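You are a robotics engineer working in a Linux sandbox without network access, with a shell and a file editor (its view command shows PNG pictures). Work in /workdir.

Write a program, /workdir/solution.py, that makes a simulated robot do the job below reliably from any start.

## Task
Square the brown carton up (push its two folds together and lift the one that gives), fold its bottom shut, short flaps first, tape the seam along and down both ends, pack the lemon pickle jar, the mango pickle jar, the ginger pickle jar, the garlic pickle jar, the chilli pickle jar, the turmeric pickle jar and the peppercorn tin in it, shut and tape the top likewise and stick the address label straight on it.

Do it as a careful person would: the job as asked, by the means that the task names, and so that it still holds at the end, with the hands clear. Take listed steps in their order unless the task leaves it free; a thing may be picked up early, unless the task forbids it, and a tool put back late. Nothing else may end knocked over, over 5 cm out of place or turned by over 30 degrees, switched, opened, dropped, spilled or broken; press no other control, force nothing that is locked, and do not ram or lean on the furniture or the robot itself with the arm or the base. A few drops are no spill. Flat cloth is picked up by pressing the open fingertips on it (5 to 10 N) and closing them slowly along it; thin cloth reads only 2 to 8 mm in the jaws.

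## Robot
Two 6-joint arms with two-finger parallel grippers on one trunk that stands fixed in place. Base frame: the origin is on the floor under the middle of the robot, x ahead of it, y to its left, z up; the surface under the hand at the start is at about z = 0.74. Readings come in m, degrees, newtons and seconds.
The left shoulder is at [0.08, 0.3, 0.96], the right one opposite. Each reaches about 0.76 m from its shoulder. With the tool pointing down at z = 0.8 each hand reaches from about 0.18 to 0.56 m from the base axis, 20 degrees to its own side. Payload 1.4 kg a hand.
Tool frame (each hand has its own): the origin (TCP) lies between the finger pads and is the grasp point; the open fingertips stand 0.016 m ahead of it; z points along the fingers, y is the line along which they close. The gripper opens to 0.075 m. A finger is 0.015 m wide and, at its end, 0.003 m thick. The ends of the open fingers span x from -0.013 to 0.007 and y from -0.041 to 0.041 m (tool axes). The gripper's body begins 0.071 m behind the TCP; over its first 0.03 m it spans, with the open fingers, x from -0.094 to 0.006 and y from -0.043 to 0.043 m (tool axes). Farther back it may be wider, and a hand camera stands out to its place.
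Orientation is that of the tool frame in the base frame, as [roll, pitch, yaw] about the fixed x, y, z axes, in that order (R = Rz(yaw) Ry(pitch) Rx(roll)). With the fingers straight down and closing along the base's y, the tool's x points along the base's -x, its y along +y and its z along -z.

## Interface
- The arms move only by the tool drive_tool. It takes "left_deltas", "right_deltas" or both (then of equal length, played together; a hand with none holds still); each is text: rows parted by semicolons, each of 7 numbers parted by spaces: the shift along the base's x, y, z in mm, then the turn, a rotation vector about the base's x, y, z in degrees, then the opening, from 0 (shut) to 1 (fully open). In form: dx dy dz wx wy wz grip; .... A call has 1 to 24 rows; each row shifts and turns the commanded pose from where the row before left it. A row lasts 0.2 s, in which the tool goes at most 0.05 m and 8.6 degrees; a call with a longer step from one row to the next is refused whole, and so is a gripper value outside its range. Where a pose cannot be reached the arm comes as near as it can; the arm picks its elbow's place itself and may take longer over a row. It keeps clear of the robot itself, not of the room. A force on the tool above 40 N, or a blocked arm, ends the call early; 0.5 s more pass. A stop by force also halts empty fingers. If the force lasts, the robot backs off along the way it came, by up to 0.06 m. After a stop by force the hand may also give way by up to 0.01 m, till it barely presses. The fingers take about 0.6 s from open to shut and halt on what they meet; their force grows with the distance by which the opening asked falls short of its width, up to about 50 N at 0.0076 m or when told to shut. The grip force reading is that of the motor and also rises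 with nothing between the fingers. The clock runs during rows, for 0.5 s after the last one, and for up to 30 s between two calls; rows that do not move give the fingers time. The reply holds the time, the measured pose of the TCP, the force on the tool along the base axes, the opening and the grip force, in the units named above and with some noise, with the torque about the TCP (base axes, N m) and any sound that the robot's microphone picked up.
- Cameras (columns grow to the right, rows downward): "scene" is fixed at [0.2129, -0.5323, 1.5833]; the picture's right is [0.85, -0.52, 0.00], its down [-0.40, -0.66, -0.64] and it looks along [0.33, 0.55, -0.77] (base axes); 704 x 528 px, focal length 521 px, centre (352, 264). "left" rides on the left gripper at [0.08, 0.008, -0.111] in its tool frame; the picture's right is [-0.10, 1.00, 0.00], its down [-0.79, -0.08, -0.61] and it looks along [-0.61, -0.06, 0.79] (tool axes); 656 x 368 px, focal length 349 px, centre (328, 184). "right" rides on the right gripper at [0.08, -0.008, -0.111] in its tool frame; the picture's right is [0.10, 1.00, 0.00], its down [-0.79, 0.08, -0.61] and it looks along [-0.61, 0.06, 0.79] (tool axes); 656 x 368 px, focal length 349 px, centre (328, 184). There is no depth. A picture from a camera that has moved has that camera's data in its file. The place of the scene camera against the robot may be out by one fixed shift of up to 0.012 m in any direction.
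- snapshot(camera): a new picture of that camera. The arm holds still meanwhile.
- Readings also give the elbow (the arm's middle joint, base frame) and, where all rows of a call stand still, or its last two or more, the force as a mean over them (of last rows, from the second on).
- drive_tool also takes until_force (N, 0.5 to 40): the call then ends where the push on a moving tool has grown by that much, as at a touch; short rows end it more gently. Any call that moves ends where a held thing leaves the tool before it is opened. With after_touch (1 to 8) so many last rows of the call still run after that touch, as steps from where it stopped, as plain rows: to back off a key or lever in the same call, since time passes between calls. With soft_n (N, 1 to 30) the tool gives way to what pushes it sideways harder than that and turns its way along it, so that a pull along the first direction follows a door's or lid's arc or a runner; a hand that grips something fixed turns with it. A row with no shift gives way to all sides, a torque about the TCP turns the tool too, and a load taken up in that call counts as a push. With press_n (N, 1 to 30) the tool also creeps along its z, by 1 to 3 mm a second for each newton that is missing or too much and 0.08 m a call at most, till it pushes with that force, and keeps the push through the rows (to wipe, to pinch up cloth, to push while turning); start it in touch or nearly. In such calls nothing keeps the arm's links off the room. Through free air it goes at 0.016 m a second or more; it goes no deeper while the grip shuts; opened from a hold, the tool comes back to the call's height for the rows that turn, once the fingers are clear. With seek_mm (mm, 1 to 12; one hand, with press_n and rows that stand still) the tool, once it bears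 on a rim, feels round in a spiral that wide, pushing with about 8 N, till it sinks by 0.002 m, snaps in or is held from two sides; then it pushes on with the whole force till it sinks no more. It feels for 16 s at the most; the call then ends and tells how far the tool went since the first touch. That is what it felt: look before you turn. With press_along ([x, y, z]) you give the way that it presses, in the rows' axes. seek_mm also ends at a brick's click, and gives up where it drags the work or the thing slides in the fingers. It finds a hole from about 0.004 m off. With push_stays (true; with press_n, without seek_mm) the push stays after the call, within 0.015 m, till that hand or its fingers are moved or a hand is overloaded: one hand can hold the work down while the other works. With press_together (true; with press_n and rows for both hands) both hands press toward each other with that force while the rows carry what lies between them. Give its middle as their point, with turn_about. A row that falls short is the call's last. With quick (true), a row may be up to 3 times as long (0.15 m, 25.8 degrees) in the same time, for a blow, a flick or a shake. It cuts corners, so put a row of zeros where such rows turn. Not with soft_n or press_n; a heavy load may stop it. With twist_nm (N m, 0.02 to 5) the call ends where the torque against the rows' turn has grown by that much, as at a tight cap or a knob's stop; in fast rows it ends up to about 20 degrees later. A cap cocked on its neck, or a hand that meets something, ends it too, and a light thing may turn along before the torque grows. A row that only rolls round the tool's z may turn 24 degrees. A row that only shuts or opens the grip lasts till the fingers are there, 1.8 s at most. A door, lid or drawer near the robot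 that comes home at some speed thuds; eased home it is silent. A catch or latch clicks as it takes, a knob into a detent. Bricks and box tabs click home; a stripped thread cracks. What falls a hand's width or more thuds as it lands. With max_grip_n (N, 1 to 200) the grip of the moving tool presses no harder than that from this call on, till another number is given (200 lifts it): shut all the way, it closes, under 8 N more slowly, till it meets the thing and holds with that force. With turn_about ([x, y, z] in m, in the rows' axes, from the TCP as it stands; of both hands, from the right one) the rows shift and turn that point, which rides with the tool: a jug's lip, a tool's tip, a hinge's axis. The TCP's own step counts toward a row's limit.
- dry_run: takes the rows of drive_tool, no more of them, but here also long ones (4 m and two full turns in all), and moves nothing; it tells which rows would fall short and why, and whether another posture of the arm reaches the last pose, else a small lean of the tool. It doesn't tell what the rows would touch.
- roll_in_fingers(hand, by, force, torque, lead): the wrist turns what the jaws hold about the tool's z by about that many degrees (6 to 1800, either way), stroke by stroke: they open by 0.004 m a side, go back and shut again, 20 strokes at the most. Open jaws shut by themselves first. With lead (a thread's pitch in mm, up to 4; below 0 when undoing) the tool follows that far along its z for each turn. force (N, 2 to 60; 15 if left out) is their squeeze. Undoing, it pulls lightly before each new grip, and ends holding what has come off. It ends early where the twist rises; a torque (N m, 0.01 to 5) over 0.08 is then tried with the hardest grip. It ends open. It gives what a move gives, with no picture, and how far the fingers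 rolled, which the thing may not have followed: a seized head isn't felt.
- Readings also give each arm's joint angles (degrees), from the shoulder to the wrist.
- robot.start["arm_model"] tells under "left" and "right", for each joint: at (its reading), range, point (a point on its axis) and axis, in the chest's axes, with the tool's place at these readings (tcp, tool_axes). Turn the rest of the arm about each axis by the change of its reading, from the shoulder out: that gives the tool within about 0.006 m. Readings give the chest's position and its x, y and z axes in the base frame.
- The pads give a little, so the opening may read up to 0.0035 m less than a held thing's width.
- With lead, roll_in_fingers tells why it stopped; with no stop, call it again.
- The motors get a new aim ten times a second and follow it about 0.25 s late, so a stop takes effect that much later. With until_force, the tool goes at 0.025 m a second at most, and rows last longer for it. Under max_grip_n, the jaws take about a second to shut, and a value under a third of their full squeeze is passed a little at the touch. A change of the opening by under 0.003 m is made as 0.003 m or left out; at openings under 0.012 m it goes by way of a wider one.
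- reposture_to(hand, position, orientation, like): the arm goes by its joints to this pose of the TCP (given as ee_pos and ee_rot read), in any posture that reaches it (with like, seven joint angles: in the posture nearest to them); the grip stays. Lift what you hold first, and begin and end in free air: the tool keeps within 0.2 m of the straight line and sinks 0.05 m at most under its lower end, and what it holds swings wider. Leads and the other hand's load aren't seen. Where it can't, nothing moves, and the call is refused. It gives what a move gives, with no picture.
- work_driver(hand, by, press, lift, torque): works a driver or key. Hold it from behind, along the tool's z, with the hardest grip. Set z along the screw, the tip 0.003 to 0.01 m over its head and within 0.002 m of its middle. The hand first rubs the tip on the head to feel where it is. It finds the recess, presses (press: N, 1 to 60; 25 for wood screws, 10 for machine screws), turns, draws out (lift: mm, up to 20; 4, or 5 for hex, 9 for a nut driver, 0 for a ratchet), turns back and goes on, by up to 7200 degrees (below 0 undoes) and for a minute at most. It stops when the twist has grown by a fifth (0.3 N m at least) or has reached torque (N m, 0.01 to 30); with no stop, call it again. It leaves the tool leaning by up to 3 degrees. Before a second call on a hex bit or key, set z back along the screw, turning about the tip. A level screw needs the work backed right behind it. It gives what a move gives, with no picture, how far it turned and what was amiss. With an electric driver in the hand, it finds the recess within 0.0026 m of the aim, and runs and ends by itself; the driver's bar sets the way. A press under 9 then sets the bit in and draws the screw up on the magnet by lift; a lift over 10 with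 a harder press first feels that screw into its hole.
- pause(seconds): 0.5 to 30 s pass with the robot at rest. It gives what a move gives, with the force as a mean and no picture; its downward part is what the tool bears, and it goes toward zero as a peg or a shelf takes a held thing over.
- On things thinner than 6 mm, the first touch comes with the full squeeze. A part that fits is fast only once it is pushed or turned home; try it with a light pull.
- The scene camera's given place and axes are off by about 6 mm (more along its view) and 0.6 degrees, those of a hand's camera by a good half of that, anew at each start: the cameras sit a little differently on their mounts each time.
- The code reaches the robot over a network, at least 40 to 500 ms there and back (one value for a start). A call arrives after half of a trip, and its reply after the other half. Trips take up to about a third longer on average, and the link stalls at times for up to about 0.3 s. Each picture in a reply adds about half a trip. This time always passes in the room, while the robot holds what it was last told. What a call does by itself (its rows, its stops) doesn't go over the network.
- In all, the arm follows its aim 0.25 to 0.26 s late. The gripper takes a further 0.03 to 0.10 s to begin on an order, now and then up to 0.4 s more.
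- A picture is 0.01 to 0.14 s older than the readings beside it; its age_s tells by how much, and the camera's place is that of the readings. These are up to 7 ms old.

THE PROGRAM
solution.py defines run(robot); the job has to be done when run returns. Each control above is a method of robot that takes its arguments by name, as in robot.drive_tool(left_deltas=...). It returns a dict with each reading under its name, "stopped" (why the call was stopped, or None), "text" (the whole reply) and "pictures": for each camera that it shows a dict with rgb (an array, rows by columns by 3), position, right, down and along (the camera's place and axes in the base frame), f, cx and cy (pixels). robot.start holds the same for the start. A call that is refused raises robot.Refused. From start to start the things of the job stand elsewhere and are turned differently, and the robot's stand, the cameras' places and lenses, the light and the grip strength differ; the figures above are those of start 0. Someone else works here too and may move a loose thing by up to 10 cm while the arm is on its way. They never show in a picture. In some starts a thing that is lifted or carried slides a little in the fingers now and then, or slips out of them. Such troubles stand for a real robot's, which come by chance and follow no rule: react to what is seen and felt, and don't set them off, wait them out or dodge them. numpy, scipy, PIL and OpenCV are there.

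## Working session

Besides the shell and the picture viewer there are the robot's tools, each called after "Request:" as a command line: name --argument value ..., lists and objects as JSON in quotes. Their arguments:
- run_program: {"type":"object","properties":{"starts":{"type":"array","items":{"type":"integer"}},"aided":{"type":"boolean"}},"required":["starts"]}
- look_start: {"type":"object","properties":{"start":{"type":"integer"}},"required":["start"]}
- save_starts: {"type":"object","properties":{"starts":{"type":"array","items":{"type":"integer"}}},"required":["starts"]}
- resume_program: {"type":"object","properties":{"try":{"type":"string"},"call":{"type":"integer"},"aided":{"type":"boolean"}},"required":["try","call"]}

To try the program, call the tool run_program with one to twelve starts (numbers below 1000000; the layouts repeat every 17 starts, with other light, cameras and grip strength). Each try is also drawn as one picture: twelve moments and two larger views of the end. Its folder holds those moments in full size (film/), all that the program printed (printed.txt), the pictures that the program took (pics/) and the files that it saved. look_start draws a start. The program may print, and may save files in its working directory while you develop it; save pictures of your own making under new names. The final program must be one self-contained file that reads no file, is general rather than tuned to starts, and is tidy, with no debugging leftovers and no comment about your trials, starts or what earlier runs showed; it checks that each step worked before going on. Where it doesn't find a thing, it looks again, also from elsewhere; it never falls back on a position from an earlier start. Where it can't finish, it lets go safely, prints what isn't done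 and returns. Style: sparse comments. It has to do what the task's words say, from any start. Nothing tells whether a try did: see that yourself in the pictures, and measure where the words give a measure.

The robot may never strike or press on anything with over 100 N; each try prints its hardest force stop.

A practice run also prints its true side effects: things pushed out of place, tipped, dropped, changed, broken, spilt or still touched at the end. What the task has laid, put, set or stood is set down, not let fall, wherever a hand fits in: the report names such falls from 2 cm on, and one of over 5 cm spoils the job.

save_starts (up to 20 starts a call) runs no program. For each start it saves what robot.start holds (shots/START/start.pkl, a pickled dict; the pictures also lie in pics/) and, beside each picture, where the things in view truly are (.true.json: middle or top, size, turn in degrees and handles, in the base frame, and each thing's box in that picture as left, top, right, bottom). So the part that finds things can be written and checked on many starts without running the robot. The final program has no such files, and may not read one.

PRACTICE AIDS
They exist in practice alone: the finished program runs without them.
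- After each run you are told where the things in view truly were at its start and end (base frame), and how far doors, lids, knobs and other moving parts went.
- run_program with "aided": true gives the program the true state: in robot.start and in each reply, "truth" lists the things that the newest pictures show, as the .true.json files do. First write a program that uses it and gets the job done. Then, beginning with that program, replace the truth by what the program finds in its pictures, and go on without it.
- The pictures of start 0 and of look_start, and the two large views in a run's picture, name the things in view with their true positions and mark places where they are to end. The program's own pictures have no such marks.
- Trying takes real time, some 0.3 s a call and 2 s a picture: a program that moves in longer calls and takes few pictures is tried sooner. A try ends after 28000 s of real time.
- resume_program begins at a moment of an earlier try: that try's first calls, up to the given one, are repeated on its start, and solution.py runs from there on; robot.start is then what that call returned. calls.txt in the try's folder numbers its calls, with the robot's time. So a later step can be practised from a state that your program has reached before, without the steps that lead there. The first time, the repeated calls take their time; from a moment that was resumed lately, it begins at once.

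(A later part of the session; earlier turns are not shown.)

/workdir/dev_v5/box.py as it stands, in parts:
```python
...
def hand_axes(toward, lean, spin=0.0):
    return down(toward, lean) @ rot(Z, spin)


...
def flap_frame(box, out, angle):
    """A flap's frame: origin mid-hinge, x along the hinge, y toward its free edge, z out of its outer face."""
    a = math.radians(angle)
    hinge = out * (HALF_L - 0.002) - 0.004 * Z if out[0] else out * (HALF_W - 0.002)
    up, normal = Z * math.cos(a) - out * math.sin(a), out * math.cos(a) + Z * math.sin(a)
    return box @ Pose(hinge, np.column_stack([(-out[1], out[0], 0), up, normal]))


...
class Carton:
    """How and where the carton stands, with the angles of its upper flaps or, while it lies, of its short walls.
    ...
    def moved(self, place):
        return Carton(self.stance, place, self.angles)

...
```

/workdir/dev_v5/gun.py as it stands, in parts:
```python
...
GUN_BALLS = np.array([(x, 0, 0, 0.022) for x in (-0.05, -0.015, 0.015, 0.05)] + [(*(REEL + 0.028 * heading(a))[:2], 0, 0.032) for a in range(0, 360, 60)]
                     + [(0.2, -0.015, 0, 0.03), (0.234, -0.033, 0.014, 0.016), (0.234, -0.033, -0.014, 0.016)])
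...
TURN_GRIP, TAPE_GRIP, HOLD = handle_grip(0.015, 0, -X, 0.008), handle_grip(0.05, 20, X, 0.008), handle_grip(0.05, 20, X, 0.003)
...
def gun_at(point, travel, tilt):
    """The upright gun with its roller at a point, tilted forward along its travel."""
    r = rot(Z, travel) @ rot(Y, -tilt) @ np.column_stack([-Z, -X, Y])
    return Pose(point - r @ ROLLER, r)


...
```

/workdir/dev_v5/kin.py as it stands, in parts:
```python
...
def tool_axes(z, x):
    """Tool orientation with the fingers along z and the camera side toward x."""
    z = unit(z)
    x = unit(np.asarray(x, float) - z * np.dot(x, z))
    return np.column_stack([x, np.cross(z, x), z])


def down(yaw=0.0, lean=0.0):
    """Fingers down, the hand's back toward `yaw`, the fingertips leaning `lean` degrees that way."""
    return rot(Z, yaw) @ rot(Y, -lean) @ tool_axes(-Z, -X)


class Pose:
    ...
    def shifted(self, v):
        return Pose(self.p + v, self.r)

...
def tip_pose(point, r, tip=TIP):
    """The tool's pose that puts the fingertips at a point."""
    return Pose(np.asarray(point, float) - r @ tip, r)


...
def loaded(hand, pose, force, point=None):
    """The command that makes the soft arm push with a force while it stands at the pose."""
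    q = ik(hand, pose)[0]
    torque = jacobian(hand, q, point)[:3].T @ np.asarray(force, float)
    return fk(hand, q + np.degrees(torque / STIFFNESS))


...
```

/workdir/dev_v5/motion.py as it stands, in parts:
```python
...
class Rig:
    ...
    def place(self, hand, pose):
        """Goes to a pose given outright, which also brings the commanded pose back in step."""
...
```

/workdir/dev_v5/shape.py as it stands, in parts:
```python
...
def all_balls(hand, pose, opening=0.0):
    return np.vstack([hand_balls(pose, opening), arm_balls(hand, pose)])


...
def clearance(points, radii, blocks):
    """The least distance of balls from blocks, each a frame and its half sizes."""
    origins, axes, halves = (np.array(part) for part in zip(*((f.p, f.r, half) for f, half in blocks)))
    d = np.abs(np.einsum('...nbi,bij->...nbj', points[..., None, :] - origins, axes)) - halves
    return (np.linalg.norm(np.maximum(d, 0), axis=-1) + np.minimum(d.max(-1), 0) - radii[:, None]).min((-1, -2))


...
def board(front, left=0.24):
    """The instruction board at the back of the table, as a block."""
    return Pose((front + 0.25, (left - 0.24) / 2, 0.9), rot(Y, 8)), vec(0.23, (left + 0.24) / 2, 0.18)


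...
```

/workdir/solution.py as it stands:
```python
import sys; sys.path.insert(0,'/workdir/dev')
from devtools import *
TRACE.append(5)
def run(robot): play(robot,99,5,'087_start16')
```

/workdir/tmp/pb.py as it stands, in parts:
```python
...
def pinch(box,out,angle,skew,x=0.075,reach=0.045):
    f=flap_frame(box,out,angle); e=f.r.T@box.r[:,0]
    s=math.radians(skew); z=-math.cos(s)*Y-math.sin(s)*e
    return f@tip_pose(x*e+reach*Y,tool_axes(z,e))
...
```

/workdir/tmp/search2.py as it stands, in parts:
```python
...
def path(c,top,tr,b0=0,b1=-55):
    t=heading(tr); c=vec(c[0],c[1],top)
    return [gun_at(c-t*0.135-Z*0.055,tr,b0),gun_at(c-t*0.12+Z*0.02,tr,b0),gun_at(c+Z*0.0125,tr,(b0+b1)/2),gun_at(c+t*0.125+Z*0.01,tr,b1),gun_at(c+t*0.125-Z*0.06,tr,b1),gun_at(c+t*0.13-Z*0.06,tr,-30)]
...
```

View /workdir/tmp/m.png

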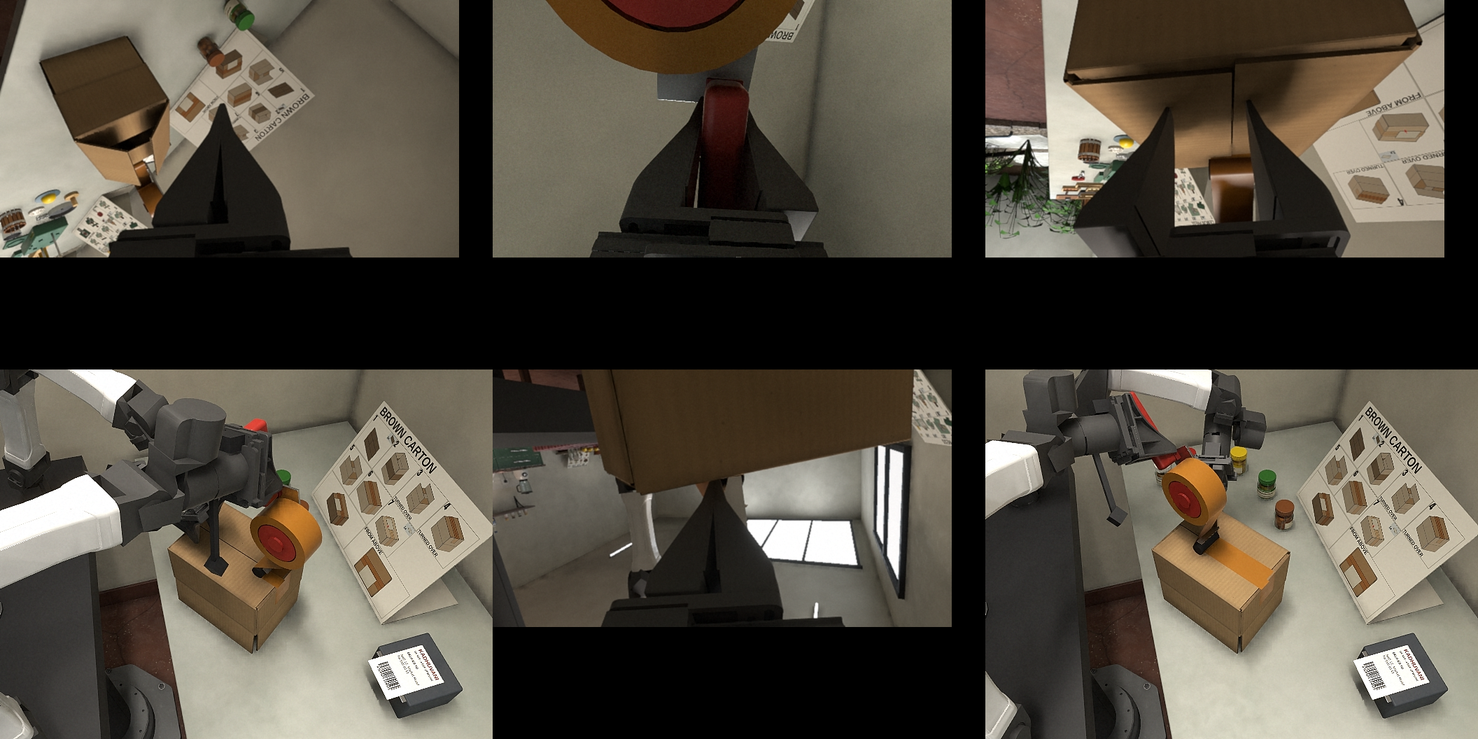

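```bash
cd /workdir; grep -l "would meet the other" runs/*/notes.txt runs/*/printed.txt 2>/dev/null | head -20; cd tmp; cat > sg.py <<'E'
import sys; sys.path.insert(0,'/workdir/dev')
from job import *
np.set_printoptions(precision=0, suppress=True, linewidth=200)
PATH=[(-0.01,.011,-22),(0.03,.011,-34),(0.045,.011,-38),(0.065,.011,-44),(0.09,.011,-52),(0.12,0.005,-55),(0.13,-0.02,-57),(0.115,-0.057,-58),(0.115,-0.057,-34),(0.143,-0.05,-35)]
def ev(place,stance,x,y,tow,lean,spin,F=18,detail=False):
    c=Carton(stance,place,[90]*4); box=c.frame; seam=place[2]
    side=tip_pose(box@vec(x,y,0.004),hand_axes(seam+tow,lean,spin)); m=ik(L,side)[1]
    cmd=loaded(L,side,-F*Z); bl=all_balls(L,side,0); bc=all_balls(L,cmd,0); gs=[];gc=[];gg=[]
    for px,pz,t in PATH:
        g=gun_at(box@vec(px,0,pz),seam,t); b=all_balls(R,g@HOLD,.022)
        gs.append(gap(b,bl)); gc.append(gap(b,bc)); gg.append(gap(moved(g,GUN_BALLS),bl))
    cl=clearance(bl[8:,:3],bl[8:,3],[board(0.62)])
    if detail: print('true',np.array(gs)*1e3,'cmd',np.array(gc)*1e3,'gun',np.array(gg)*1e3,'m %.0f board %.0f'%(m,cl*1e3),ik(L,side)[0])
    return min(gs),min(gc),min(gg),m,cl
if __name__=='__main__':
  ev((0.456,-0.026,126),BOTTOM_UP,0.06,-0.058,120,64,0,detail=True)
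  ev(BOTTOM_WORK,BOTTOM_UP,0.06,-0.058,120,64,0,detail=True)
  ev(TOP_WORK,UPRIGHT,0.06,-0.058,120,64,0,detail=True)
  for st,pl in((BOTTOM_UP,BOTTOM_WORK),(UPRIGHT,TOP_WORK)):
    res=[]
    for x in(0.0,0.03,0.06):
      for tow in range(80,150,10):
        for lean in(45,55,65,75):
          for spin in(-60,-30,0,30,60):
            r=ev(pl,st,x,-0.058,tow,lean,spin)
            if r[3]>4 and r[4]>0.015: res.append((min(r[0],r[1],r[2]+0.03),x,tow,lean,spin,r))
    res.sort(reverse=True)
    for r in res[:12]: print(st,r[1:5],np.array(r[5])*[1e3,1e3,1e3,1,1e3])
E
python sg.py
```

```text
runs/091_start16/notes.txt
runs/046_start6/printed.txt
runs/047_start6/printed.txt
runs/061_start6/printed.txt
runs/073_start6/printed.txt
true [116.  82.  76.  53.  21.   1. -17. -25.  36.  21.] cmd [158. 102.  85.  62.  30.   1. -12. -23.  44.  25.] gun [ 74.  42.  34.  21.   3. -22. -38. -57.  13.   1.] m -15 board 32 [-13.  63.  34. 103. -62. 113.]
true [116.  82.  78.  61.  26.   5.  -9.  -6.  47.  28.] cmd [158. 106.  89.  69.  36.  14.  -2.  -7.  50.  34.] gun [ 74.  42.  34.  27.   2. -20. -38. -37.  24.   5.] m -7 board 36 [-15.  59.  41.  95. -63. 107.]
true [116.  82.  78.  85. 104.  92.  90. 111.  76.  96.] cmd [163. 123. 113. 104. 103.  87.  87. 107.  93. 110.] gun [74. 42. 34. 28. 33. 51. 55. 58. 44. 48.] m 25 board 83 [-18.  41.  94.  27. -63.  70.]
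bottom up (0.06, 140, 75, 30) [ 21.  10.   5.  16. 100.]
bottom up (0.06, 140, 65, 30) [ 20.   9.   4.  26. 104.]
bottom up (0.06, 140, 75, 0) [14.  5. 13. 16. 94.]
bottom up (0.06, 140, 55, 30) [ 14.   3.  -4.  24. 107.]
bottom up (0.06, 140, 65, 0) [12.  2. 12. 26. 94.]
bottom up (0.03, 140, 75, 60) [13.  1. -4. 10. 57.]
bottom up (0.06, 140, 75, -30) [ 8.  1.  2. 16. 71.]
bottom up (0.06, 140, 75, -60) [  3.  -1. -12.  15.  53.]
bottom up (0.03, 140, 75, 30) [11. -1.  1. 18. 82.]
bottom up (0.06, 140, 65, -30) [ 5. -3. -1. 25. 71.]
bottom up (0.06, 130, 75, 0) [ -3.  -3. -28.  13.  51.]
bottom up (0.06, 140, 65, -60) [  0.  -4. -15.  25.  53.]
upright (0.0, 120, 75, -30) [80. 76. 33. 15. 15.]
upright (0.0, 130, 75, -30) [85. 80. 32. 22. 59.]
upright (0.0, 130, 65, -30) [82. 77. 32. 30. 53.]
upright (0.0, 120, 75, 0) [82. 78. 32. 16. 37.]
upright (0.0, 120, 65, -30) [76. 71. 32. 24. 18.]
upright (0.0, 130, 55, -30) [76. 71. 31. 36. 52.]
upright (0.0, 140, 75, -30) [85. 80. 31. 31. 83.]
upright (0.0, 140, 65, -30) [84. 79. 31. 38. 82.]
upright (0.0, 130, 75, 0) [85. 80. 31. 23. 82.]
upright (0.0, 120, 75, 30) [84. 79. 31. 16. 47.]
upright (0.0, 120, 65, 0) [79. 74. 31. 25. 40.]
upright (0.0, 140, 55, -30) [79. 73. 31. 45. 80.]
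```

```bash
cd /workdir; for r in 029 035 036 040; do echo "== $r"; wc -l runs/${r}_start6/solution.py; done; cat runs/036_start6/solution.py | cut -c1-220; cat runs/035_start6/solution.py | cut -c1-220
```

```text
== 029
33 runs/029_start6/solution.py
== 035
28 runs/035_start6/solution.py
== 036
30 runs/036_start6/solution.py
== 040
44 runs/040_start6/solution.py
import sys; sys.path.insert(0,'/workdir/dev')
from job import *
from devtools import *
def run(robot):
    g,_=load(Job,robot,'035_start6','moved')
    box=rim_now(g); g.blocks={'box':(box,vec(0.115,0.085,0.085))}
    P={}
    A=((60,0.07,30),(90,0.06,28),(110,0.06,26),(135,0.054,20),(163,0.05,13))
    for h in (L,R):
        out=X*SIDE[h]
        P[h]=[loaded(h,eased(h,tip_pose(flap_frame(box,out,a)@vec(0,r,0.005),down(bearing(box.r@-out),ln)),14),-flap_frame(box,out,a).r[:,2]*np.clip((a-80)*0.08,0,6)) for a,r,ln in A]
        print([round(ik(h,p)[1]) for p in P[h]])
    g.blocks={'a%d'%i:b for i,b in enumerate(panels(box,(90,90,0,0)))}
    for h in P: g.travel({h:P[h][0]},grip={h:0})
    for k in range(3):
        g.go({h:P[h][1:] for h in P},speed=0.1,rest=1+8*(k==1)); bx(g,'in')
        g.go({h:P[h][-2::-1] for h in P},speed=0.15); bx(g,'free')
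    save(g,'short')
    box=rim_now(g)
    flaps={}; seam=bearing(box.r[:,0])
    for h,axes in ((L,hand_axes(seam+155,55,0)),(R,down(seam-78,36))):
        out=-Y*SIDE[h]; along=np.sign(flap_frame(box,out,0).r[:,0]@box.r[:,0])*0.02
        flaps[h]=(out,lambda a,along=along:vec(along,0.064,0.005),lambda a,axes=axes:axes)
        g.travel({h:eased(h,tip_pose(flap_frame(box,out,0)@vec(along,0.064,0.03),axes),14)})
    bx(g,'far'); save(g,'far')
    def rep(aim,now,push):
        bx(g,'fold %d'%aim); print('    ',[(round(now[h]),round(push[h],1),np.round(box.inv()@g.tip(h),3)[1:].tolist(),np.round(box.r.T@g.force[h])[1:].tolist()) for h in (L,R)])
    print(g.fold(box,flaps,-14,90,lambda a:np.interp(a,(0,12,90),(0,8,6)),report=rep))
    save(g,'in')
    g.go({h:[eased(h,tip_pose(flap_frame(box,o,a)@s(a),x(a)),14) for a in (70,45,25)] for h,(o,s,x) in flaps.items()},speed=0.1); bx(g,'free'); save(g,'long')
import sys; sys.path.insert(0,'/workdir/dev')
from job import *
from devtools import *
def run(robot):
    g=Job(Spy(robot,125))
    g.place(L,g.pose[L]); g.place(R,g.pose[R])
    box=rim_now(g); bx(g,'start')
    g.go({h:eased(h,g.aim[h].shifted(0.08*Z),15) for h in (L,R)})
    g.blocks={'box':(box,vec(0.115,0.085,0.085))}
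    g.travel({R:tip_pose(vec(0.33,-0.27,0.95),down(20,20))})
    tube=Pose((0.45,-0.05,0.82))
    a=tipped(tube,box,bend=22)[2][-1]; spot=Pose((0.455,-0.045,0.916),rot(Z,127)); b=tipped(tube,spot,bend=22)[2][-1]
    g.travel({L:a.shifted(-0.03*a.r[:,2]+0.06*Z)},grip={L:0.6}); g.go({L:a},speed=0.08,rest=1); g.jaws({L:0}); bx(g,'held')
    g.go({L:[a.shifted(0.018*Z),b.shifted(0.018*Z),b]},speed=0.06,rest=1); g.jaws({L:0.5}); g.go({L:b.shifted(-0.04*b.r[:,2]+0.07*Z)}); bx(g,'moved')
    g.jaws({L:0}); save(g,'moved')
    box=rim_now(g); g.blocks={'box':(box,vec(0.115,0.085,0.085))}
    flaps={}; seam=bearing(box.r[:,0])
    for h,axes in ((L,hand_axes(seam+155,55,0)),(R,down(seam-78,36))):
        out=-Y*SIDE[h]; along=np.sign(flap_frame(box,out,0).r[:,0]@box.r[:,0])*0.02
        flaps[h]=(out,lambda a,along=along:vec(along,0.064,0.005),lambda a,axes=axes:axes)
        print(describe(box,Pose((0,0,0),axes)))
        g.travel({h:eased(h,tip_pose(flap_frame(box,out,0)@vec(along,0.064,0.03),axes),14)})
    bx(g,'far'); save(g,'far')
    def rep(aim,now,push):
        bx(g,'fold %d'%aim); print('    ',[(round(now[h]),round(push[h],1),np.round(box.inv()@g.tip(h),3)[1:].tolist(),np.round(box.r.T@g.force[h])[1:].tolist()) for h in (L,R)])
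    print(g.fold(box,flaps,-14,90,lambda a:np.interp(a,(0,12,90),(0,8,6)),report=rep))
    save(g,'in')
    g.go({h:[eased(h,tip_pose(flap_frame(box,o,a)@s(a),x(a)),14) for a in (70,45,25)] for h,(o,s,x) in flaps.items()},speed=0.1); bx(g,'free'); save(g,'long')
```

```bash
cd /workdir; cat runs/040_start6/solution.py | cut -c1-240; echo ======; cat runs/042_start6/solution.py | cut -c1-240; echo =====; cat runs/074_start6/solution.py | cut -c1-240
```

```text
import sys; sys.path.insert(0,'/workdir/dev')
from job import *
from devtools import *
def run(robot):
    g,_=load(Job,robot,'036_start6','far')
    box=rim_now(g)
    flaps={}; seam=bearing(box.r[:,0])
    for h,axes in ((L,hand_axes(seam+150,55,0)),(R,down(seam-78,48))):
        out=-Y*SIDE[h]; along=np.sign(flap_frame(box,out,0).r[:,0]@box.r[:,0])*0.02
        flaps[h]=(out,along,lambda a,axes=axes:axes)
    def on(h,a,r,off=0.004,F=0):
        o,s,x=flaps[h]; n=flap_frame(box,o,a).r[:,2]
        return loaded(h,eased(h,tip_pose(flap_frame(box,o,a)@vec(s,r,off),x(a)),14),-F*unit(n+0.5*Z))
    g.go({h:on(h,0,0.068,0.02) for h in flaps},speed=0.1,rest=1)
    def rep(aim,now,push):
        print('    ',round(aim),[(round(now[h]),round(push[h],1)) for h in (L,R)])
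    print(g.fold(box,flaps,60,lambda a:np.interp(a,(0,12,90),(0,9,8)),report=rep)); bx(g,'sym')
    keep=dict(g.aim)
    for h in (R,L):
        g.go({h:[on(h,72,0.06,F=9),on(h,90,0.056,F=11)]},speed=0.06,rest=5); bx(g,'shut')
        g.go({h:on(h,58,0.062,F=3)},speed=0.08)
    g.go({h:[on(h,58,0.062,F=1),on(h,40,0.066,0.01),on(h,10,0.09,0.01)] for h in flaps},speed=0.1); bx(g,'free')
    box=rim_now(g); seam=bearing(box.r[:,0]); g.blocks={'a%d'%i:b for i,b in enumerate(panels(box,(90,90,48,48)))}
    G=Pose((0.34,-0.387,0.769)); N=grasp(0.015,0,0,deep=0.008)
    g.travel({R:(G@N).shifted((0,0,0.08))},grip={R:1})
    hold=tip_pose(box@vec(0.075,0,0.002),down(seam+180,30))
    g.travel({L:hold.shifted(0.08*Z)},grip={L:1}); bx(g,'over'); save(g,'over',box=box); print(box.inv()@g.tip(L)); g.look(L)
    hold=hold.shifted((g.aim[L].p-g.pose[L].p)*(1,1,0))
    g.go({L:[hold.shifted(0.035*Z),loaded(L,hold.shifted(0.015*Z),-8*Z),loaded(L,hold,-18*Z)]},speed=0.05,rest=2); bx(g,'hold'); print(box.inv()@g.tip(L)); g.look(L)
    save(g,'hold',box=box)
    g.go({R:G@N},rest=2); g.jaws({R:0})
    G2=Pose((0.40,-0.45,0.769),rot(Z,55))
    g.go({R:[(G@N).shifted((0,0,0.03)),(G2@N).shifted((0,0,0.03))]},speed=0.12,rest=1)
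    g.go({R:[(G2@N).shifted((0,0,0.003))]},speed=0.06,rest=2)
    g.jaws({R:0.7}); g.go({R:(G2@N).shifted((0,0,0.07))})
    V=grasp(0.05,20,1,deep=0.008)
    g.swing({R:(G2@V).shifted((0,0,0.07))}); g.look('scene'); t=g.robot.seen.get('red tape gun')
    G2=Pose(t['handles'][0],rot(Z,t['yaw']))
    g.go({R:G2@V},rest=2); g.jaws({R:0}); show(g,'shut',[R])
    g.go({R:(G2@V).shifted((0,0,0.16))},speed=0.1,rest=1)
    box=rim_now(g); seam=bearing(box.r[:,0])
    T=gun_command(gun_at(box@vec(-0.17,0,-0.04),seam,0))
    g.swing({R:[T.shifted(vec(0,-0.06,0.04)),T]}); gs(g,'upright',box,(R,'scene'))
    save(g,'upright',box=box)
======
import sys; sys.path.insert(0,'/workdir/dev')
from job import *
from devtools import *
def run(robot):
    g,m=load(Job,robot,'040_start6','hold')
    g.call('pause',seconds=0.5); show(g,'0',[L])
    g.go({L:g.aim[L]},rest=1); show(g,'still',[L])
    g.go({L:g.aim[L]},grip={L:0.6},rest=3); show(g,'narrow',[L]); bx(g,'hold')
    G=Pose((0.34,-0.387,0.769)); N=grasp(0.015,0,0,deep=0.008)
    g.go({R:G@N},rest=2); g.jaws({R:0})
    G2=Pose((0.40,-0.45,0.769),rot(Z,55))
    g.go({R:[(G@N).shifted((0,0,0.03)),(G2@N).shifted((0,0,0.03))]},speed=0.12,rest=1)
    g.go({R:[(G2@N).shifted((0,0,0.003))]},speed=0.06,rest=2)
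    g.jaws({R:0.7}); g.go({R:(G2@N).shifted((0,0,0.07))})
    V=grasp(0.05,20,1,deep=0.008)
    g.swing({R:(G2@V).shifted((0,0,0.07))}); g.look('scene'); t=g.robot.seen.get('red tape gun'); print(t['handles'],t['yaw'])
    G2=Pose(t['handles'][0],rot(Z,t['yaw']))
    g.go({R:G2@V},rest=2); g.jaws({R:0}); show(g,'shut',[R]); g.look(R)
    g.go({R:(G2@V).shifted((0,0,0.16))},speed=0.1,rest=1); show(g,'lift')
    box=rim_now(g); seam=bearing(box.r[:,0])
    T=gun_command(gun_at(box@vec(-0.17,0,-0.04),seam,0))
    g.swing({R:[T.shifted(vec(0,-0.06,0.04)),T]}); gs(g,'upright',box); show(g,'up')
    save(g,'upright',box=box)
=====
import sys; sys.path.insert(0,'/workdir/dev')
from job import *
from devtools import *
def run(robot):
    g,m=load(Job,robot,'073_start6','upright'); g.held={}; box=m['box']; seam=bearing(box.r[:,0]); T=g.aim[R]
    G2=Pose((0.396,-0.456,0.769),rot(Z,50)); V=grasp(0.05,20,1,deep=0.008)
    def note(tag,at):
        if tag=='view': g.look(L); bx(g,'')
        else: print(tag,np.round(at*1000),np.round(box.r.T@g.force[R]))
    g.tape(box,note)
    g.swing({R:[T.shifted(vec(0,-0.06,0.05)),(G2@V).shifted((0,0,0.16))]}); g.go({R:(G2@V).shifted((0,0,0.03))},speed=0.1); g.go({R:(G2@V).shifted((0,0,0.006))},speed=0.05,rest=2)
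    g.jaws({R:0.7}); g.go({R:(G2@V).shifted((0,0,0.1))}); box=rim_now(g); seam=bearing(box.r[:,0])
    g.blocks={'box':(box.shifted(-0.048*Z),vec(0.11,0.08,0.048))}
    g.travel({L:tip_pose(box@vec(0.12,0,0.03),down(seam+180,15))},grip={L:1}); g.look(L)
    save(g,'taped',box=box)
```

```bash
cd /workdir; ls runs | sed -n 42,50p; for r in 045 046 047 048; do echo == $r; cat runs/${r}_start6/solution.py | cut -c1-240 | tail -32; done | head -130
```

```text
043_start6
044_start6
045_start6
046_start6
047_start6
048_start6
049_start6
050_start6
051_start6
== 045
import sys; sys.path.insert(0,'/workdir/dev')
from job import *
from devtools import *
def run(robot):
    g,m=load(Job,robot,'043_start6','off'); box=m['box']; seam=bearing(box.r[:,0])
    bias=vec(0,-0.005,0)
    def roller(): return box.inv()@(g.pose[R]@HOLD.inv()@ROLLER)
    def at(x,z,beta,F=(0,0,0),speed=0.05,tag='',cams=(),rest=0):
        g.go({R:gun_command(gun_at(box@(vec(x,0,z)+bias),seam,beta),box.r@vec(*F))},speed=speed,turn=25,rest=rest)
        bias[1]-=0.6*roller()[1]
        gs(g,tag,box,cams); return roller()
    at(-0.136,-0.04,3,(5,0,0),tag='touch')
    at(-0.136,-0.012,3,(5,0,1),tag='wall')
    z=-0.012
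    for k in range(10):
        z+=0.005; p=at(-0.136,z,3,(4,0,1),tag='climb')
        if p[0]>-0.127: break
    p=at(-0.125,0.016,0,(0,0,-5),tag='press',cams=('scene',))
    at(-0.09,0.017,-5,(0,0,-5),tag='top')
    at(-0.05,0.017,-10,(0,0,-5),tag='top',cams=('scene',))
    save(g,'top',box=box)
    side=tip_pose(box@vec(0.03,-0.058,0.004),hand_axes(seam+148,55,0))
    g.go({L:g.pose[L].shifted(0.03*Z)},speed=0.15); bx(g,'released')
    g.go({L:side.shifted(0.025*Z)},grip={L:0}); g.go({L:loaded(L,side,-15*Z)},speed=0.08); bx(g,'side'); print(box.inv()@g.tip(L))
    at(-0.01,0.017,-25,(0,0,-5),tag='top')
    at(0.03,0.017,-40,(0,0,-5),tag='top',cams=('scene',))
    at(0.07,0.017,-55,(0,0,-5),tag='top',cams=('scene',L))
    save(g,'end',box=box,bias=bias)
== 046
import sys; sys.path.insert(0,'/workdir/dev')
from job import *
from devtools import *
def run(robot):
    g,m=load(Job,robot,'045_start6','end'); box=m['box']; seam=bearing(box.r[:,0]); bias=m['bias']
    def roller(): return box.inv()@(g.pose[R]@HOLD.inv()@ROLLER)
    def at(x,z,beta,F=(0,0,0),speed=0.05,tag='',cams=(),rest=0):
        g.go({R:gun_command(gun_at(box@(vec(x,0,z)+bias),seam,beta),box.r@vec(*F))},speed=speed,turn=25,rest=rest)
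        bias[1]-=0.35*roller()[1]
        gs(g,tag,box,cams); return roller()
    bx(g,'start')
    x=0.07
    for k in range(9):
        x+=0.008; p=at(x,0.022,-58,(0,0,-5),tag='edge')
        if p[2]<0.019: break
    gs(g,'over',box,('scene',))
    xw=p[0]+0.004
    at(xw,0.0,-58,(-4,0,-1),tag='corner',cams=('scene',))
    at(xw,-0.015,-58,(-5,0,0),tag='wall')
    at(xw,-0.03,-58,(-5,0,0),tag='wall')
    at(xw,-0.04,-58,(-5,0,0),tag='wall',cams=('scene',L))
    save(g,'down',box=box,bias=bias,xw=xw)
    for b in (-50,-42,-34):
        at(xw,-0.04,b,(-5,0,0),tag='tilt',cams=('scene',) if b==-34 else ())
== 047
import sys; sys.path.insert(0,'/workdir/dev')
from job import *
from devtools import *
def run(robot):
    g,m=load(Job,robot,'045_start6','top'); box=m['box']; seam=bearing(box.r[:,0]); bias=vec(0,0,0)
    def roller(): return box.inv()@(g.pose[R]@HOLD.inv()@ROLLER)
    def at(x,z,beta,F=(0,0,0),speed=0.05,tag='',cams=(),rest=0):
        g.go({R:gun_command(gun_at(box@(vec(x,0,z)+bias),seam,beta),box.r@vec(*F))},speed=speed,turn=25,rest=rest)
        bias[1]-=0.3*roller()[1]
        gs(g,tag+' gap%.3f'%gap(all_balls(L,g.aim[L]),all_balls(R,g.aim[R],.022)),box,cams); return roller()
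    side=tip_pose(box@vec(0.08,-0.058,0.004),hand_axes(seam+130,62,180))
    g.go({L:g.pose[L].shifted(0.05*Z)},speed=0.15)
    g.swing({L:side.shifted(0.05*Z+0.02*Y)},grip={L:0}); g.go({L:side.shifted(0.015*Z)}); g.go({L:loaded(L,side,-10*Z)},speed=0.08); bx(g,'side'); print(box.inv()@g.tip(L))
    at(0.0,0.017,-15,(0,0,-5),tag='top')
    at(0.05,0.019,-28,(0,0,-5),tag='top')
    p=at(0.09,0.022,-42,(0,0,-5),tag='top',cams=('scene',)); z0=p[2]
    save(g,'end',box=box,bias=bias)
    x=0.09
    for k in range(8):
        x+=0.008; p=at(x,0.022,-45,(0,0,-5),tag='edge')
        if p[2]<z0-0.008: break
    else: return
    gs(g,'over',box,('scene',))
    xw=p[0]+0.004
    at(xw,0.0,-48,(-4,0,-1),tag='corner',cams=('scene',))
    at(xw,-0.015,-50,(-4,0,0),tag='wall')
    at(xw,-0.03,-50,(-4,0,0),tag='wall')
    at(xw,-0.04,-50,(-4,0,0),tag='wall',cams=('scene',L))
    save(g,'down',box=box,bias=bias,xw=xw)
    for b in (-42,-34,-26):
        at(xw,-0.04,b,(-4,0,0),tag='tilt',cams=('scene',) if b==-26 else ())
== 048
import sys; sys.path.insert(0,'/workdir/dev')
from job import *
from devtools import *
def run(robot):
    g,_=load(Job,robot,'030_start6','short')
    box=rim_now(g); seam=bearing(box.r[:,0])
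    g.blocks={'a%d'%i:b for i,b in enumerate(panels(box,(68,76,0,0)))}
    flaps={}
    for h,axes in ((L,hand_axes(seam+150,55,0)),(R,down(seam-78,48))):
        out=-Y*SIDE[h]; along=np.sign(flap_frame(box,out,0).r[:,0]@box.r[:,0])*0.02
        flaps[h]=(out,along,lambda a,axes=axes:axes)
    def on(h,a,r,off=0.004,F=0):
        o,s,x=flaps[h]; n=flap_frame(box,o,a).r[:,2]
        return loaded(h,eased(h,tip_pose(flap_frame(box,o,a)@vec(s,r,off),x(a)),14),-F*unit(n+0.5*Z))
    g.go({h:g.aim[h].shifted(0.05*Z) for h in (L,R)})
    for h in (L,R): g.travel({h:on(h,0,0.072,0.035)})
    g.go({h:on(h,0,0.07,0.02) for h in flaps},speed=0.1,rest=1); bx(g,'far'); save(g,'far')
    def rep(aim,now,push):
        bx(g,'   %d %s'%(round(aim),[(round(now[h]),round(push[h],1)) for h in (L,R)]))
    print(g.fold(box,flaps,60,lambda a:np.interp(a,(0,12,90),(0,9,8)),report=rep)); bx(g,'sym')
```

```bash
cd /workdir; for r in 049 050 051 052 053 054 055 056 057 058 059 060 061 062; do echo == $r $(grep -c . runs/${r}_start6/solution.py) $(grep -o "load(Job,robot,[^)]*)" runs/${r}_start6/solution.py | head -1) $(grep -o "side=.*" runs/${r}_start6/solution.py | cut -c1-120); done; for r in 049 050 051; do tail -22 runs/${r}_start6/printed.txt | cut -c1-150; done | tail -50; grep -n "side" dev_v2/job.py | head
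```

```text
== 049 39 load(Job,robot,'047_start6','end') side=tip_pose(box@vec(0.06,-0.058,0.004),hand_axes(seam+120,64,0))
== 050 39 load(Job,robot,'047_start6','end') side=tip_pose(box@vec(0.06,-0.058,0.004),hand_axes(seam+120,64,0))
== 051 30 load(Job,robot,'050_start6','down')
== 052 16 load(Job,robot,'051_start6','taped')
== 053 26 load(Job,robot,'051_start6','taped')
== 054 26 load(Job,robot,'050_start6','end') side=tip_pose(box@vec(0.06,-0.058,0.004),hand_axes(seam+120,64,0)); g.go({L:loaded(L,side,-18*Z)},speed=0.08)
== 055 31 load(Job,robot,'050_start6','end') side=tip_pose(box@vec(0.06,-0.058,0.004),hand_axes(seam+120,64,0)); g.go({L:loaded(L,side,-18*Z)},speed=0.08)
== 056 26 load(Job,robot,'055_start6','taped')
== 057 30 load(Job,robot,'055_start6','taped')
== 058 29 load(Job,robot,'055_start6','taped')
== 059 13 load(Job,robot,'055_start6','taped')
== 060 14 load(Job,robot,'055_start6','taped')
== 061 17 load(Job,robot,'055_start6','taped')
== 062 17 load(Job,robot,'055_start6','taped')
  File "/workdir/dev/motion.py", line 123, in go
    return self.play(paths, **options)
           ~~~~~~~~~^^^^^^^^^^^^^^^^^^
  File "/workdir/dev/motion.py", line 70, in play
    raise Trouble('the %s hand cannot reach %s %s' % (h, pose, np.round(q)))
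motion.Trouble: the left hand cannot reach Pose([0.4932 0.135  0.9521], z[-0.189 -0.857 -0.48 ] x[-0.108 -0.468  0.877]) [ -0.  59.  53.  90. -59. -65
Pose([ 0.4259 -0.0647  0.9165], z[0. 0. 1.] x[-0.722  0.692  0.   ])
#239 turned roller [ 0.066 -0.027  0.03 ] beta -29 roll -2 yaw -13 F [ 1. -2.  2.] [ 0.     0.    -0.048] bb=91 
#244 side walls [90.0] c[ 0.426 -0.065  0.869] u136 tilt180 bb=91 fb=91 lb=100 
[ 0.0538 -0.064   0.0096]
#245 back roller [ 0.069 -0.004  0.028] beta -32 roll -1 yaw -0 F [-3.  3. -3.] [-0.001  0.    -0.048] bb=91 fb=91 
#247 top roller [0.085 0.001 0.029] beta -45 roll -0 yaw 1 F [-2.  1.  2.] [-0.001 -0.    -0.048] bb=91 fb=91 
SAVED end at call 247 t 364.9
#248 edge roller [0.09  0.002 0.029] beta -48 roll -0 yaw 1 F [-3.  3.  1.] [-0.001 -0.001 -0.048] bb=91 fb=91 
  [249 drive_tool]  {'heard': 'rip'}
#249 edge roller [0.096 0.003 0.029] beta -49 roll -0 yaw 1 F [-2.  2.  0.] [-0.001 -0.001 -0.048] bb=91 fb=91 
#250 edge roller [0.103 0.003 0.029] beta -49 roll -0 yaw 1 F [-3.  2.  0.] [-0.001 -0.001 -0.048] bb=91 fb=91 
#251 edge roller [0.126 0.    0.015] beta -47 roll 0 yaw -0 F [-2.  2. -4.] [-0.001 -0.001 -0.048] bb=91 fb=91 
#252 over roller [0.126 0.    0.015] beta -47 roll 0 yaw -0 F [-2.  2. -4.] [-0.001 -0.001 -0.048] bb=91 fb=91 
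#254 corner roller [0.12  0.005 0.002] beta -51 roll 2 yaw 1 F [ 1.  3. -3.] [-0.001 -0.001 -0.048] bb=91 fb=91 
#255 wall roller [ 0.121  0.001 -0.007] beta -51 roll 0 yaw 1 F [ 5. -2. -1.] [-0.001 -0.001 -0.048] bb=91 fb=91 
#256 wall roller [ 0.121 -0.    -0.022] beta -51 roll 0 yaw 1 F [ 5. -1. -1.] [-0.001 -0.001 -0.048] bb=91 fb=91 
#259 wall roller [ 0.121 -0.    -0.031] beta -51 roll 0 yaw 1 F [ 3.  1. -1.] [-0.001 -0.001 -0.048] bb=91 fb=91 
SAVED down at call 259 t 375.2
#260 tilt roller [ 0.12  -0.001 -0.038] beta -44 roll 1 yaw 1 F [ 4. -2. -5.] [-0.001 -0.001 -0.048] bb=91 fb=91 
  [261 drive_tool]  {'heard': 'snap'}
#261 tilt roller [ 0.121 -0.003 -0.037] beta -37 roll 0 yaw 0 F [ 5. -2. -5.] [-0.001 -0.001 -0.048] bb=91 fb=91 
#263 tilt roller [ 0.123 -0.007 -0.032] beta -28 roll -1 yaw 0 F [ 5. -3. -4.] [-0.001 -0.001 -0.048] bb=91 fb=91 
{'name': 'red tape gun', 'centre': [0.442, -0.371, 0.769], 'size': [0.307, 0.125, 0.058], 'yaw': 51.0, 'tilt': 0, 'foot_top_z': [0.74, 0.798], 'handle
SAVED taped at call 275 t 406.6
near [array([ 0.017, -0.093,  0.813]), array([0.018, 0.094, 0.822])]
#279 near walls [90.0] c[ 0.427 -0.067  0.869] u137 tilt180 bb=91 bt=0 fb=91 ft=1 lt=1 
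pinch [array([ 0.015, -0.085,  0.819]), array([0.015, 0.082, 0.822])]
#281 pinch walls [90.0] c[ 0.425 -0.07   0.869] u137 tilt180 bb=91 bt=0 fb=91 ft=0 lb=99 
SAVED pinch at call 281 t 421.5
lift [array([ 0.015, -0.082,  0.844]), array([0.018, 0.086, 0.84 ])]
#283 lift walls [90.0] c[ 0.419 -0.074  0.889] u136 tilt178 bb=91 bt=0 fb=91 ft=-1 lt=1 
lift [array([ 0.014, -0.082,  0.873]), array([0.017, 0.086, 0.869])]
#285 lift walls [90.0] c[ 0.419 -0.074  0.919] u135 tilt178 bb=91 bt=0 fb=91 ft=-1 lb=98 lt=1 
lift [array([ 0.014, -0.082,  0.901]), array([0.017, 0.086, 0.899])]
#287 lift walls [90.0] c[ 0.42  -0.074  0.947] u136 tilt178 bb=91 bt=0 fb=91 ft=-1 lb=98 lt=1 
hang [array([ 0.014, -0.082,  0.901]), array([0.017, 0.086, 0.899])]
#289 hang walls [90.0] c[ 0.42  -0.074  0.947] u136 tilt178 bb=91 bt=0 fb=91 ft=-1 lb=98 lt=1 
low [array([ 0.012, -0.086,  0.871]), array([0.013, 0.082, 0.865])]
#291 low walls [90.0] c[ 0.424 -0.073  0.916] u136 tilt177 bb=91 bt=0 fb=91 ft=-1 lb=98 lt=1 
down [array([ 0.011, -0.086,  0.841]), array([0.013, 0.081, 0.835])]
#293 down walls [90.0] c[ 0.425 -0.073  0.886] u136 tilt177 bb=91 bt=0 fb=91 ft=-1 lt=1 
free [array([ 0.014, -0.107,  0.846]), array([0.013, 0.106, 0.834])]
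#295 free walls [90.0] c[ 0.42  -0.072  0.869] u135 tilt180 bb=91 bt=1 fb=91 ft=0 lb=97 rb=99 
SAVED upright at call 295 t 437.0
184:        side = tip_pose(box @ vec(0.06, -0.058, 0.004), hand_axes(seam + 120, 64, 0))
186:        self.go({L: side.shifted(0.03 * Z)}, grip={L: 0})
187:        self.go({L: loaded(L, side, -18 * Z)}, speed=0.08)
```

```bash
cd /workdir/tmp; cat > sg2.py <<'E'
from sg import *
from multiprocessing import Pool
FULL=[(-0.18,-0.01,3),(-0.17,-0.04,3),(-0.115,-0.05,3),(-0.11,0.017,3),(-0.05,0.011,-10)]+PATH+[(0.143,0.06,-25)]
def score(pl):
    st=BOTTOM_UP; c=Carton(st,pl,[90]*4); box=c.frame; seam=pl[2]
    gm=[];bc=[];gb=[];rb=[]
    for px,pz,t in FULL:
        g=gun_at(box@vec(px,0,pz),seam,t); gm.append(ik(R,g@HOLD)[1]); b=all_balls(R,g@HOLD,.022); G=moved(g,GUN_BALLS); rb.append(b); gb.append(G)
        a=np.vstack([b[:-9],G]); bc.append(clearance(a[:,:3],a[:,3],[board(0.62),TRUNK]))
    best=None
    for x,tow,lean,spin in itertools.product((0.045,0.07),(110,120,130,140),(55,65,75),(-30,0,30)):
        side=tip_pose(box@vec(x,-0.058,0.004),hand_axes(seam+tow,lean,spin)); m=ik(L,side)[1]
        if m<2: continue
        bl=all_balls(L,side,0)
        g1=min(gap(b,bl) for b in rb[5:]); g2=min(gap(b,bl) for b in gb[5:]); s=min(g1-0.015,g2+0.015,m/200,clearance(bl[8:,:3],bl[8:,3],[board(0.62)]))
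        if best is None or s>best[0]: best=(s,x,tow,lean,spin,round(g1*1e3),round(g2*1e3),round(m))
    pm=[]
    for out in(Y,-Y):
        along=-out[1]*X; pinch=tip_pose(0.084*along+0.042*Y,tool_axes(-0.41*Y-0.91*along,along))
        pm+=[ik(L,flap_frame(box,out,a)@pinch.shifted(bk*along))[1] for a,bk in((0,0.06),(72,0),(68,0.06))]
    sm=[ik(h,tip_pose(flap_frame(box,X*SIDE[h],a)@vec(0,r,o),down(seam+90+90*SIDE[h],np.interp(a,(60,110,163),(30,26,13)))))[1] for h in(L,R) for a,r,o in((0,.1,.025),(90,.06,0),(163,.05,0))]
    hm=ik(L,tip_pose(box@vec(0.075,0,0.002),down(seam+180,30)))[1]
    return pl,round(min(gm)),round(min(bc)*1e3),best and best[1:],round(min(pm)),np.round(sm),round(hm)
if __name__=='__main__':
    for r in Pool(2).map(score,list(itertools.product((0.41,0.43,0.455),(-0.09,-0.065,-0.04),(127,134,141)))): print(*r)
E
OMP_NUM_THREADS=1 python sg2.py
```

```text
(0.41, -0.09, 127) 25 66 (0.07, 140, 75, 0, 45, 30, 21) 12 [ 34.  44.  37. -37.   1.   9.] 52
(0.41, -0.09, 134) 29 34 (0.07, 120, 75, -30, 72, 31, 13) 14 [ 34.  44.  37. -38.  -5.   2.] 53
(0.41, -0.09, 141) 26 2 (0.07, 110, 75, -30, 108, 31, 13) 11 [ 33.  43.  37. -40. -11.  -4.] 52
(0.41, -0.065, 127) 25 52 (0.07, 140, 75, 30, 31, 16, 19) 8 [ 34.  49.  39. -36.   1.  12.] 53
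(0.41, -0.065, 134) 29 21 (0.07, 140, 75, -30, 59, 30, 23) 11 [ 35.  49.  40. -37.  -5.   5.] 54
(0.41, -0.065, 141) 28 -9 (0.07, 110, 75, -30, 91, 31, 13) 8 [ 34.  49.  39. -42. -12.  -1.] 53
(0.41, -0.04, 127) 24 44 (0.07, 140, 65, 30, 13, 7, 26) 3 [ 34.  50.  41. -34.   1.  15.] 54
(0.41, -0.04, 134) 28 14 (0.07, 140, 75, 0, 42, 27, 21) 6 [ 35.  51.  42. -35.  -6.   8.] 55
(0.41, -0.04, 141) 29 -9 (0.07, 110, 75, -30, 75, 31, 11) 4 [ 34.  50.  42. -44. -15.   2.] 55
(0.43, -0.09, 127) 27 49 (0.07, 140, 75, 0, 46, 28, 20) 15 [ 33.  38.  35. -36.  -3.   8.] 51
(0.43, -0.09, 134) 32 20 (0.07, 130, 75, -30, 72, 31, 18) 18 [ 34.  38.  35. -40. -11.   1.] 51
(0.43, -0.09, 141) 18 -11 (0.07, 110, 75, -30, 104, 31, 13) 15 [ 33.  38.  35. -49. -20.  -5.] 51
(0.43, -0.065, 127) 27 36 (0.07, 140, 75, 30, 33, 15, 18) 10 [ 34.  46.  38. -35.  -4.  11.] 52
(0.43, -0.065, 134) 31 3 (0.07, 140, 75, -30, 57, 30, 23) 13 [ 34.  46.  38. -41. -12.   4.] 53
(0.43, -0.065, 141) 20 -28 (0.07, 110, 75, -30, 87, 31, 13) 11 [ 34.  46.  38. -51. -26.  -2.] 53
(0.43, -0.04, 127) 27 24 (0.07, 140, 65, 30, 15, 7, 25) 6 [ 33.  48.  39. -33.  -5.  11.] 53
(0.43, -0.04, 134) 31 -5 (0.07, 140, 75, 0, 41, 30, 21) 8 [ 34.  49.  40. -43. -16.   6.] 54
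(0.43, -0.04, 141) 21 -28 (0.07, 120, 75, -30, 71, 31, 13) 8 [ 34.  49.  40. -53. -25.   0.] 54
(0.455, -0.09, 127) 31 30 (0.07, 140, 75, 0, 48, 22, 19) 18 [ 32.  30.  28. -42. -13.   7.] 46
(0.455, -0.09, 134) 23 1 (0.07, 130, 75, -30, 70, 31, 17) 20 [ 33.  31.  29. -51. -25.   1.] 47
(0.455, -0.09, 141) 8 -28 (0.07, 110, 75, 0, 98, 31, 13) 19 [ 33.  30.  28. -60. -27.  -6.] 46
(0.455, -0.065, 127) 30 15 (0.07, 140, 75, 30, 37, 10, 17) 14 [ 33.  37.  35. -42. -16.   6.] 50
(0.455, -0.065, 134) 25 -13 (0.07, 140, 75, 0, 57, 30, 23) 16 [ 34.  38.  35. -52. -23.  -0.] 51
(0.455, -0.065, 141) 10 -37 (0.07, 110, 75, 0, 83, 31, 12) 16 [ 34.  38.  35. -61. -25. -12.] 51
(0.455, -0.04, 127) 29 1 (0.07, 140, 75, 30, 20, 7, 15) 10 [ 33.  44.  37. -44. -19.   3.] 51
(0.455, -0.04, 134) 26 -30 (0.07, 140, 75, 0, 42, 30, 20) 12 [ 34.  45.  38. -54. -22.  -5.] 52
(0.455, -0.04, 141) 11 -53 (0.07, 120, 75, -30, 69, 31, 13) 13 [ 34.  46.  38. -63. -24. -13.] 53
```

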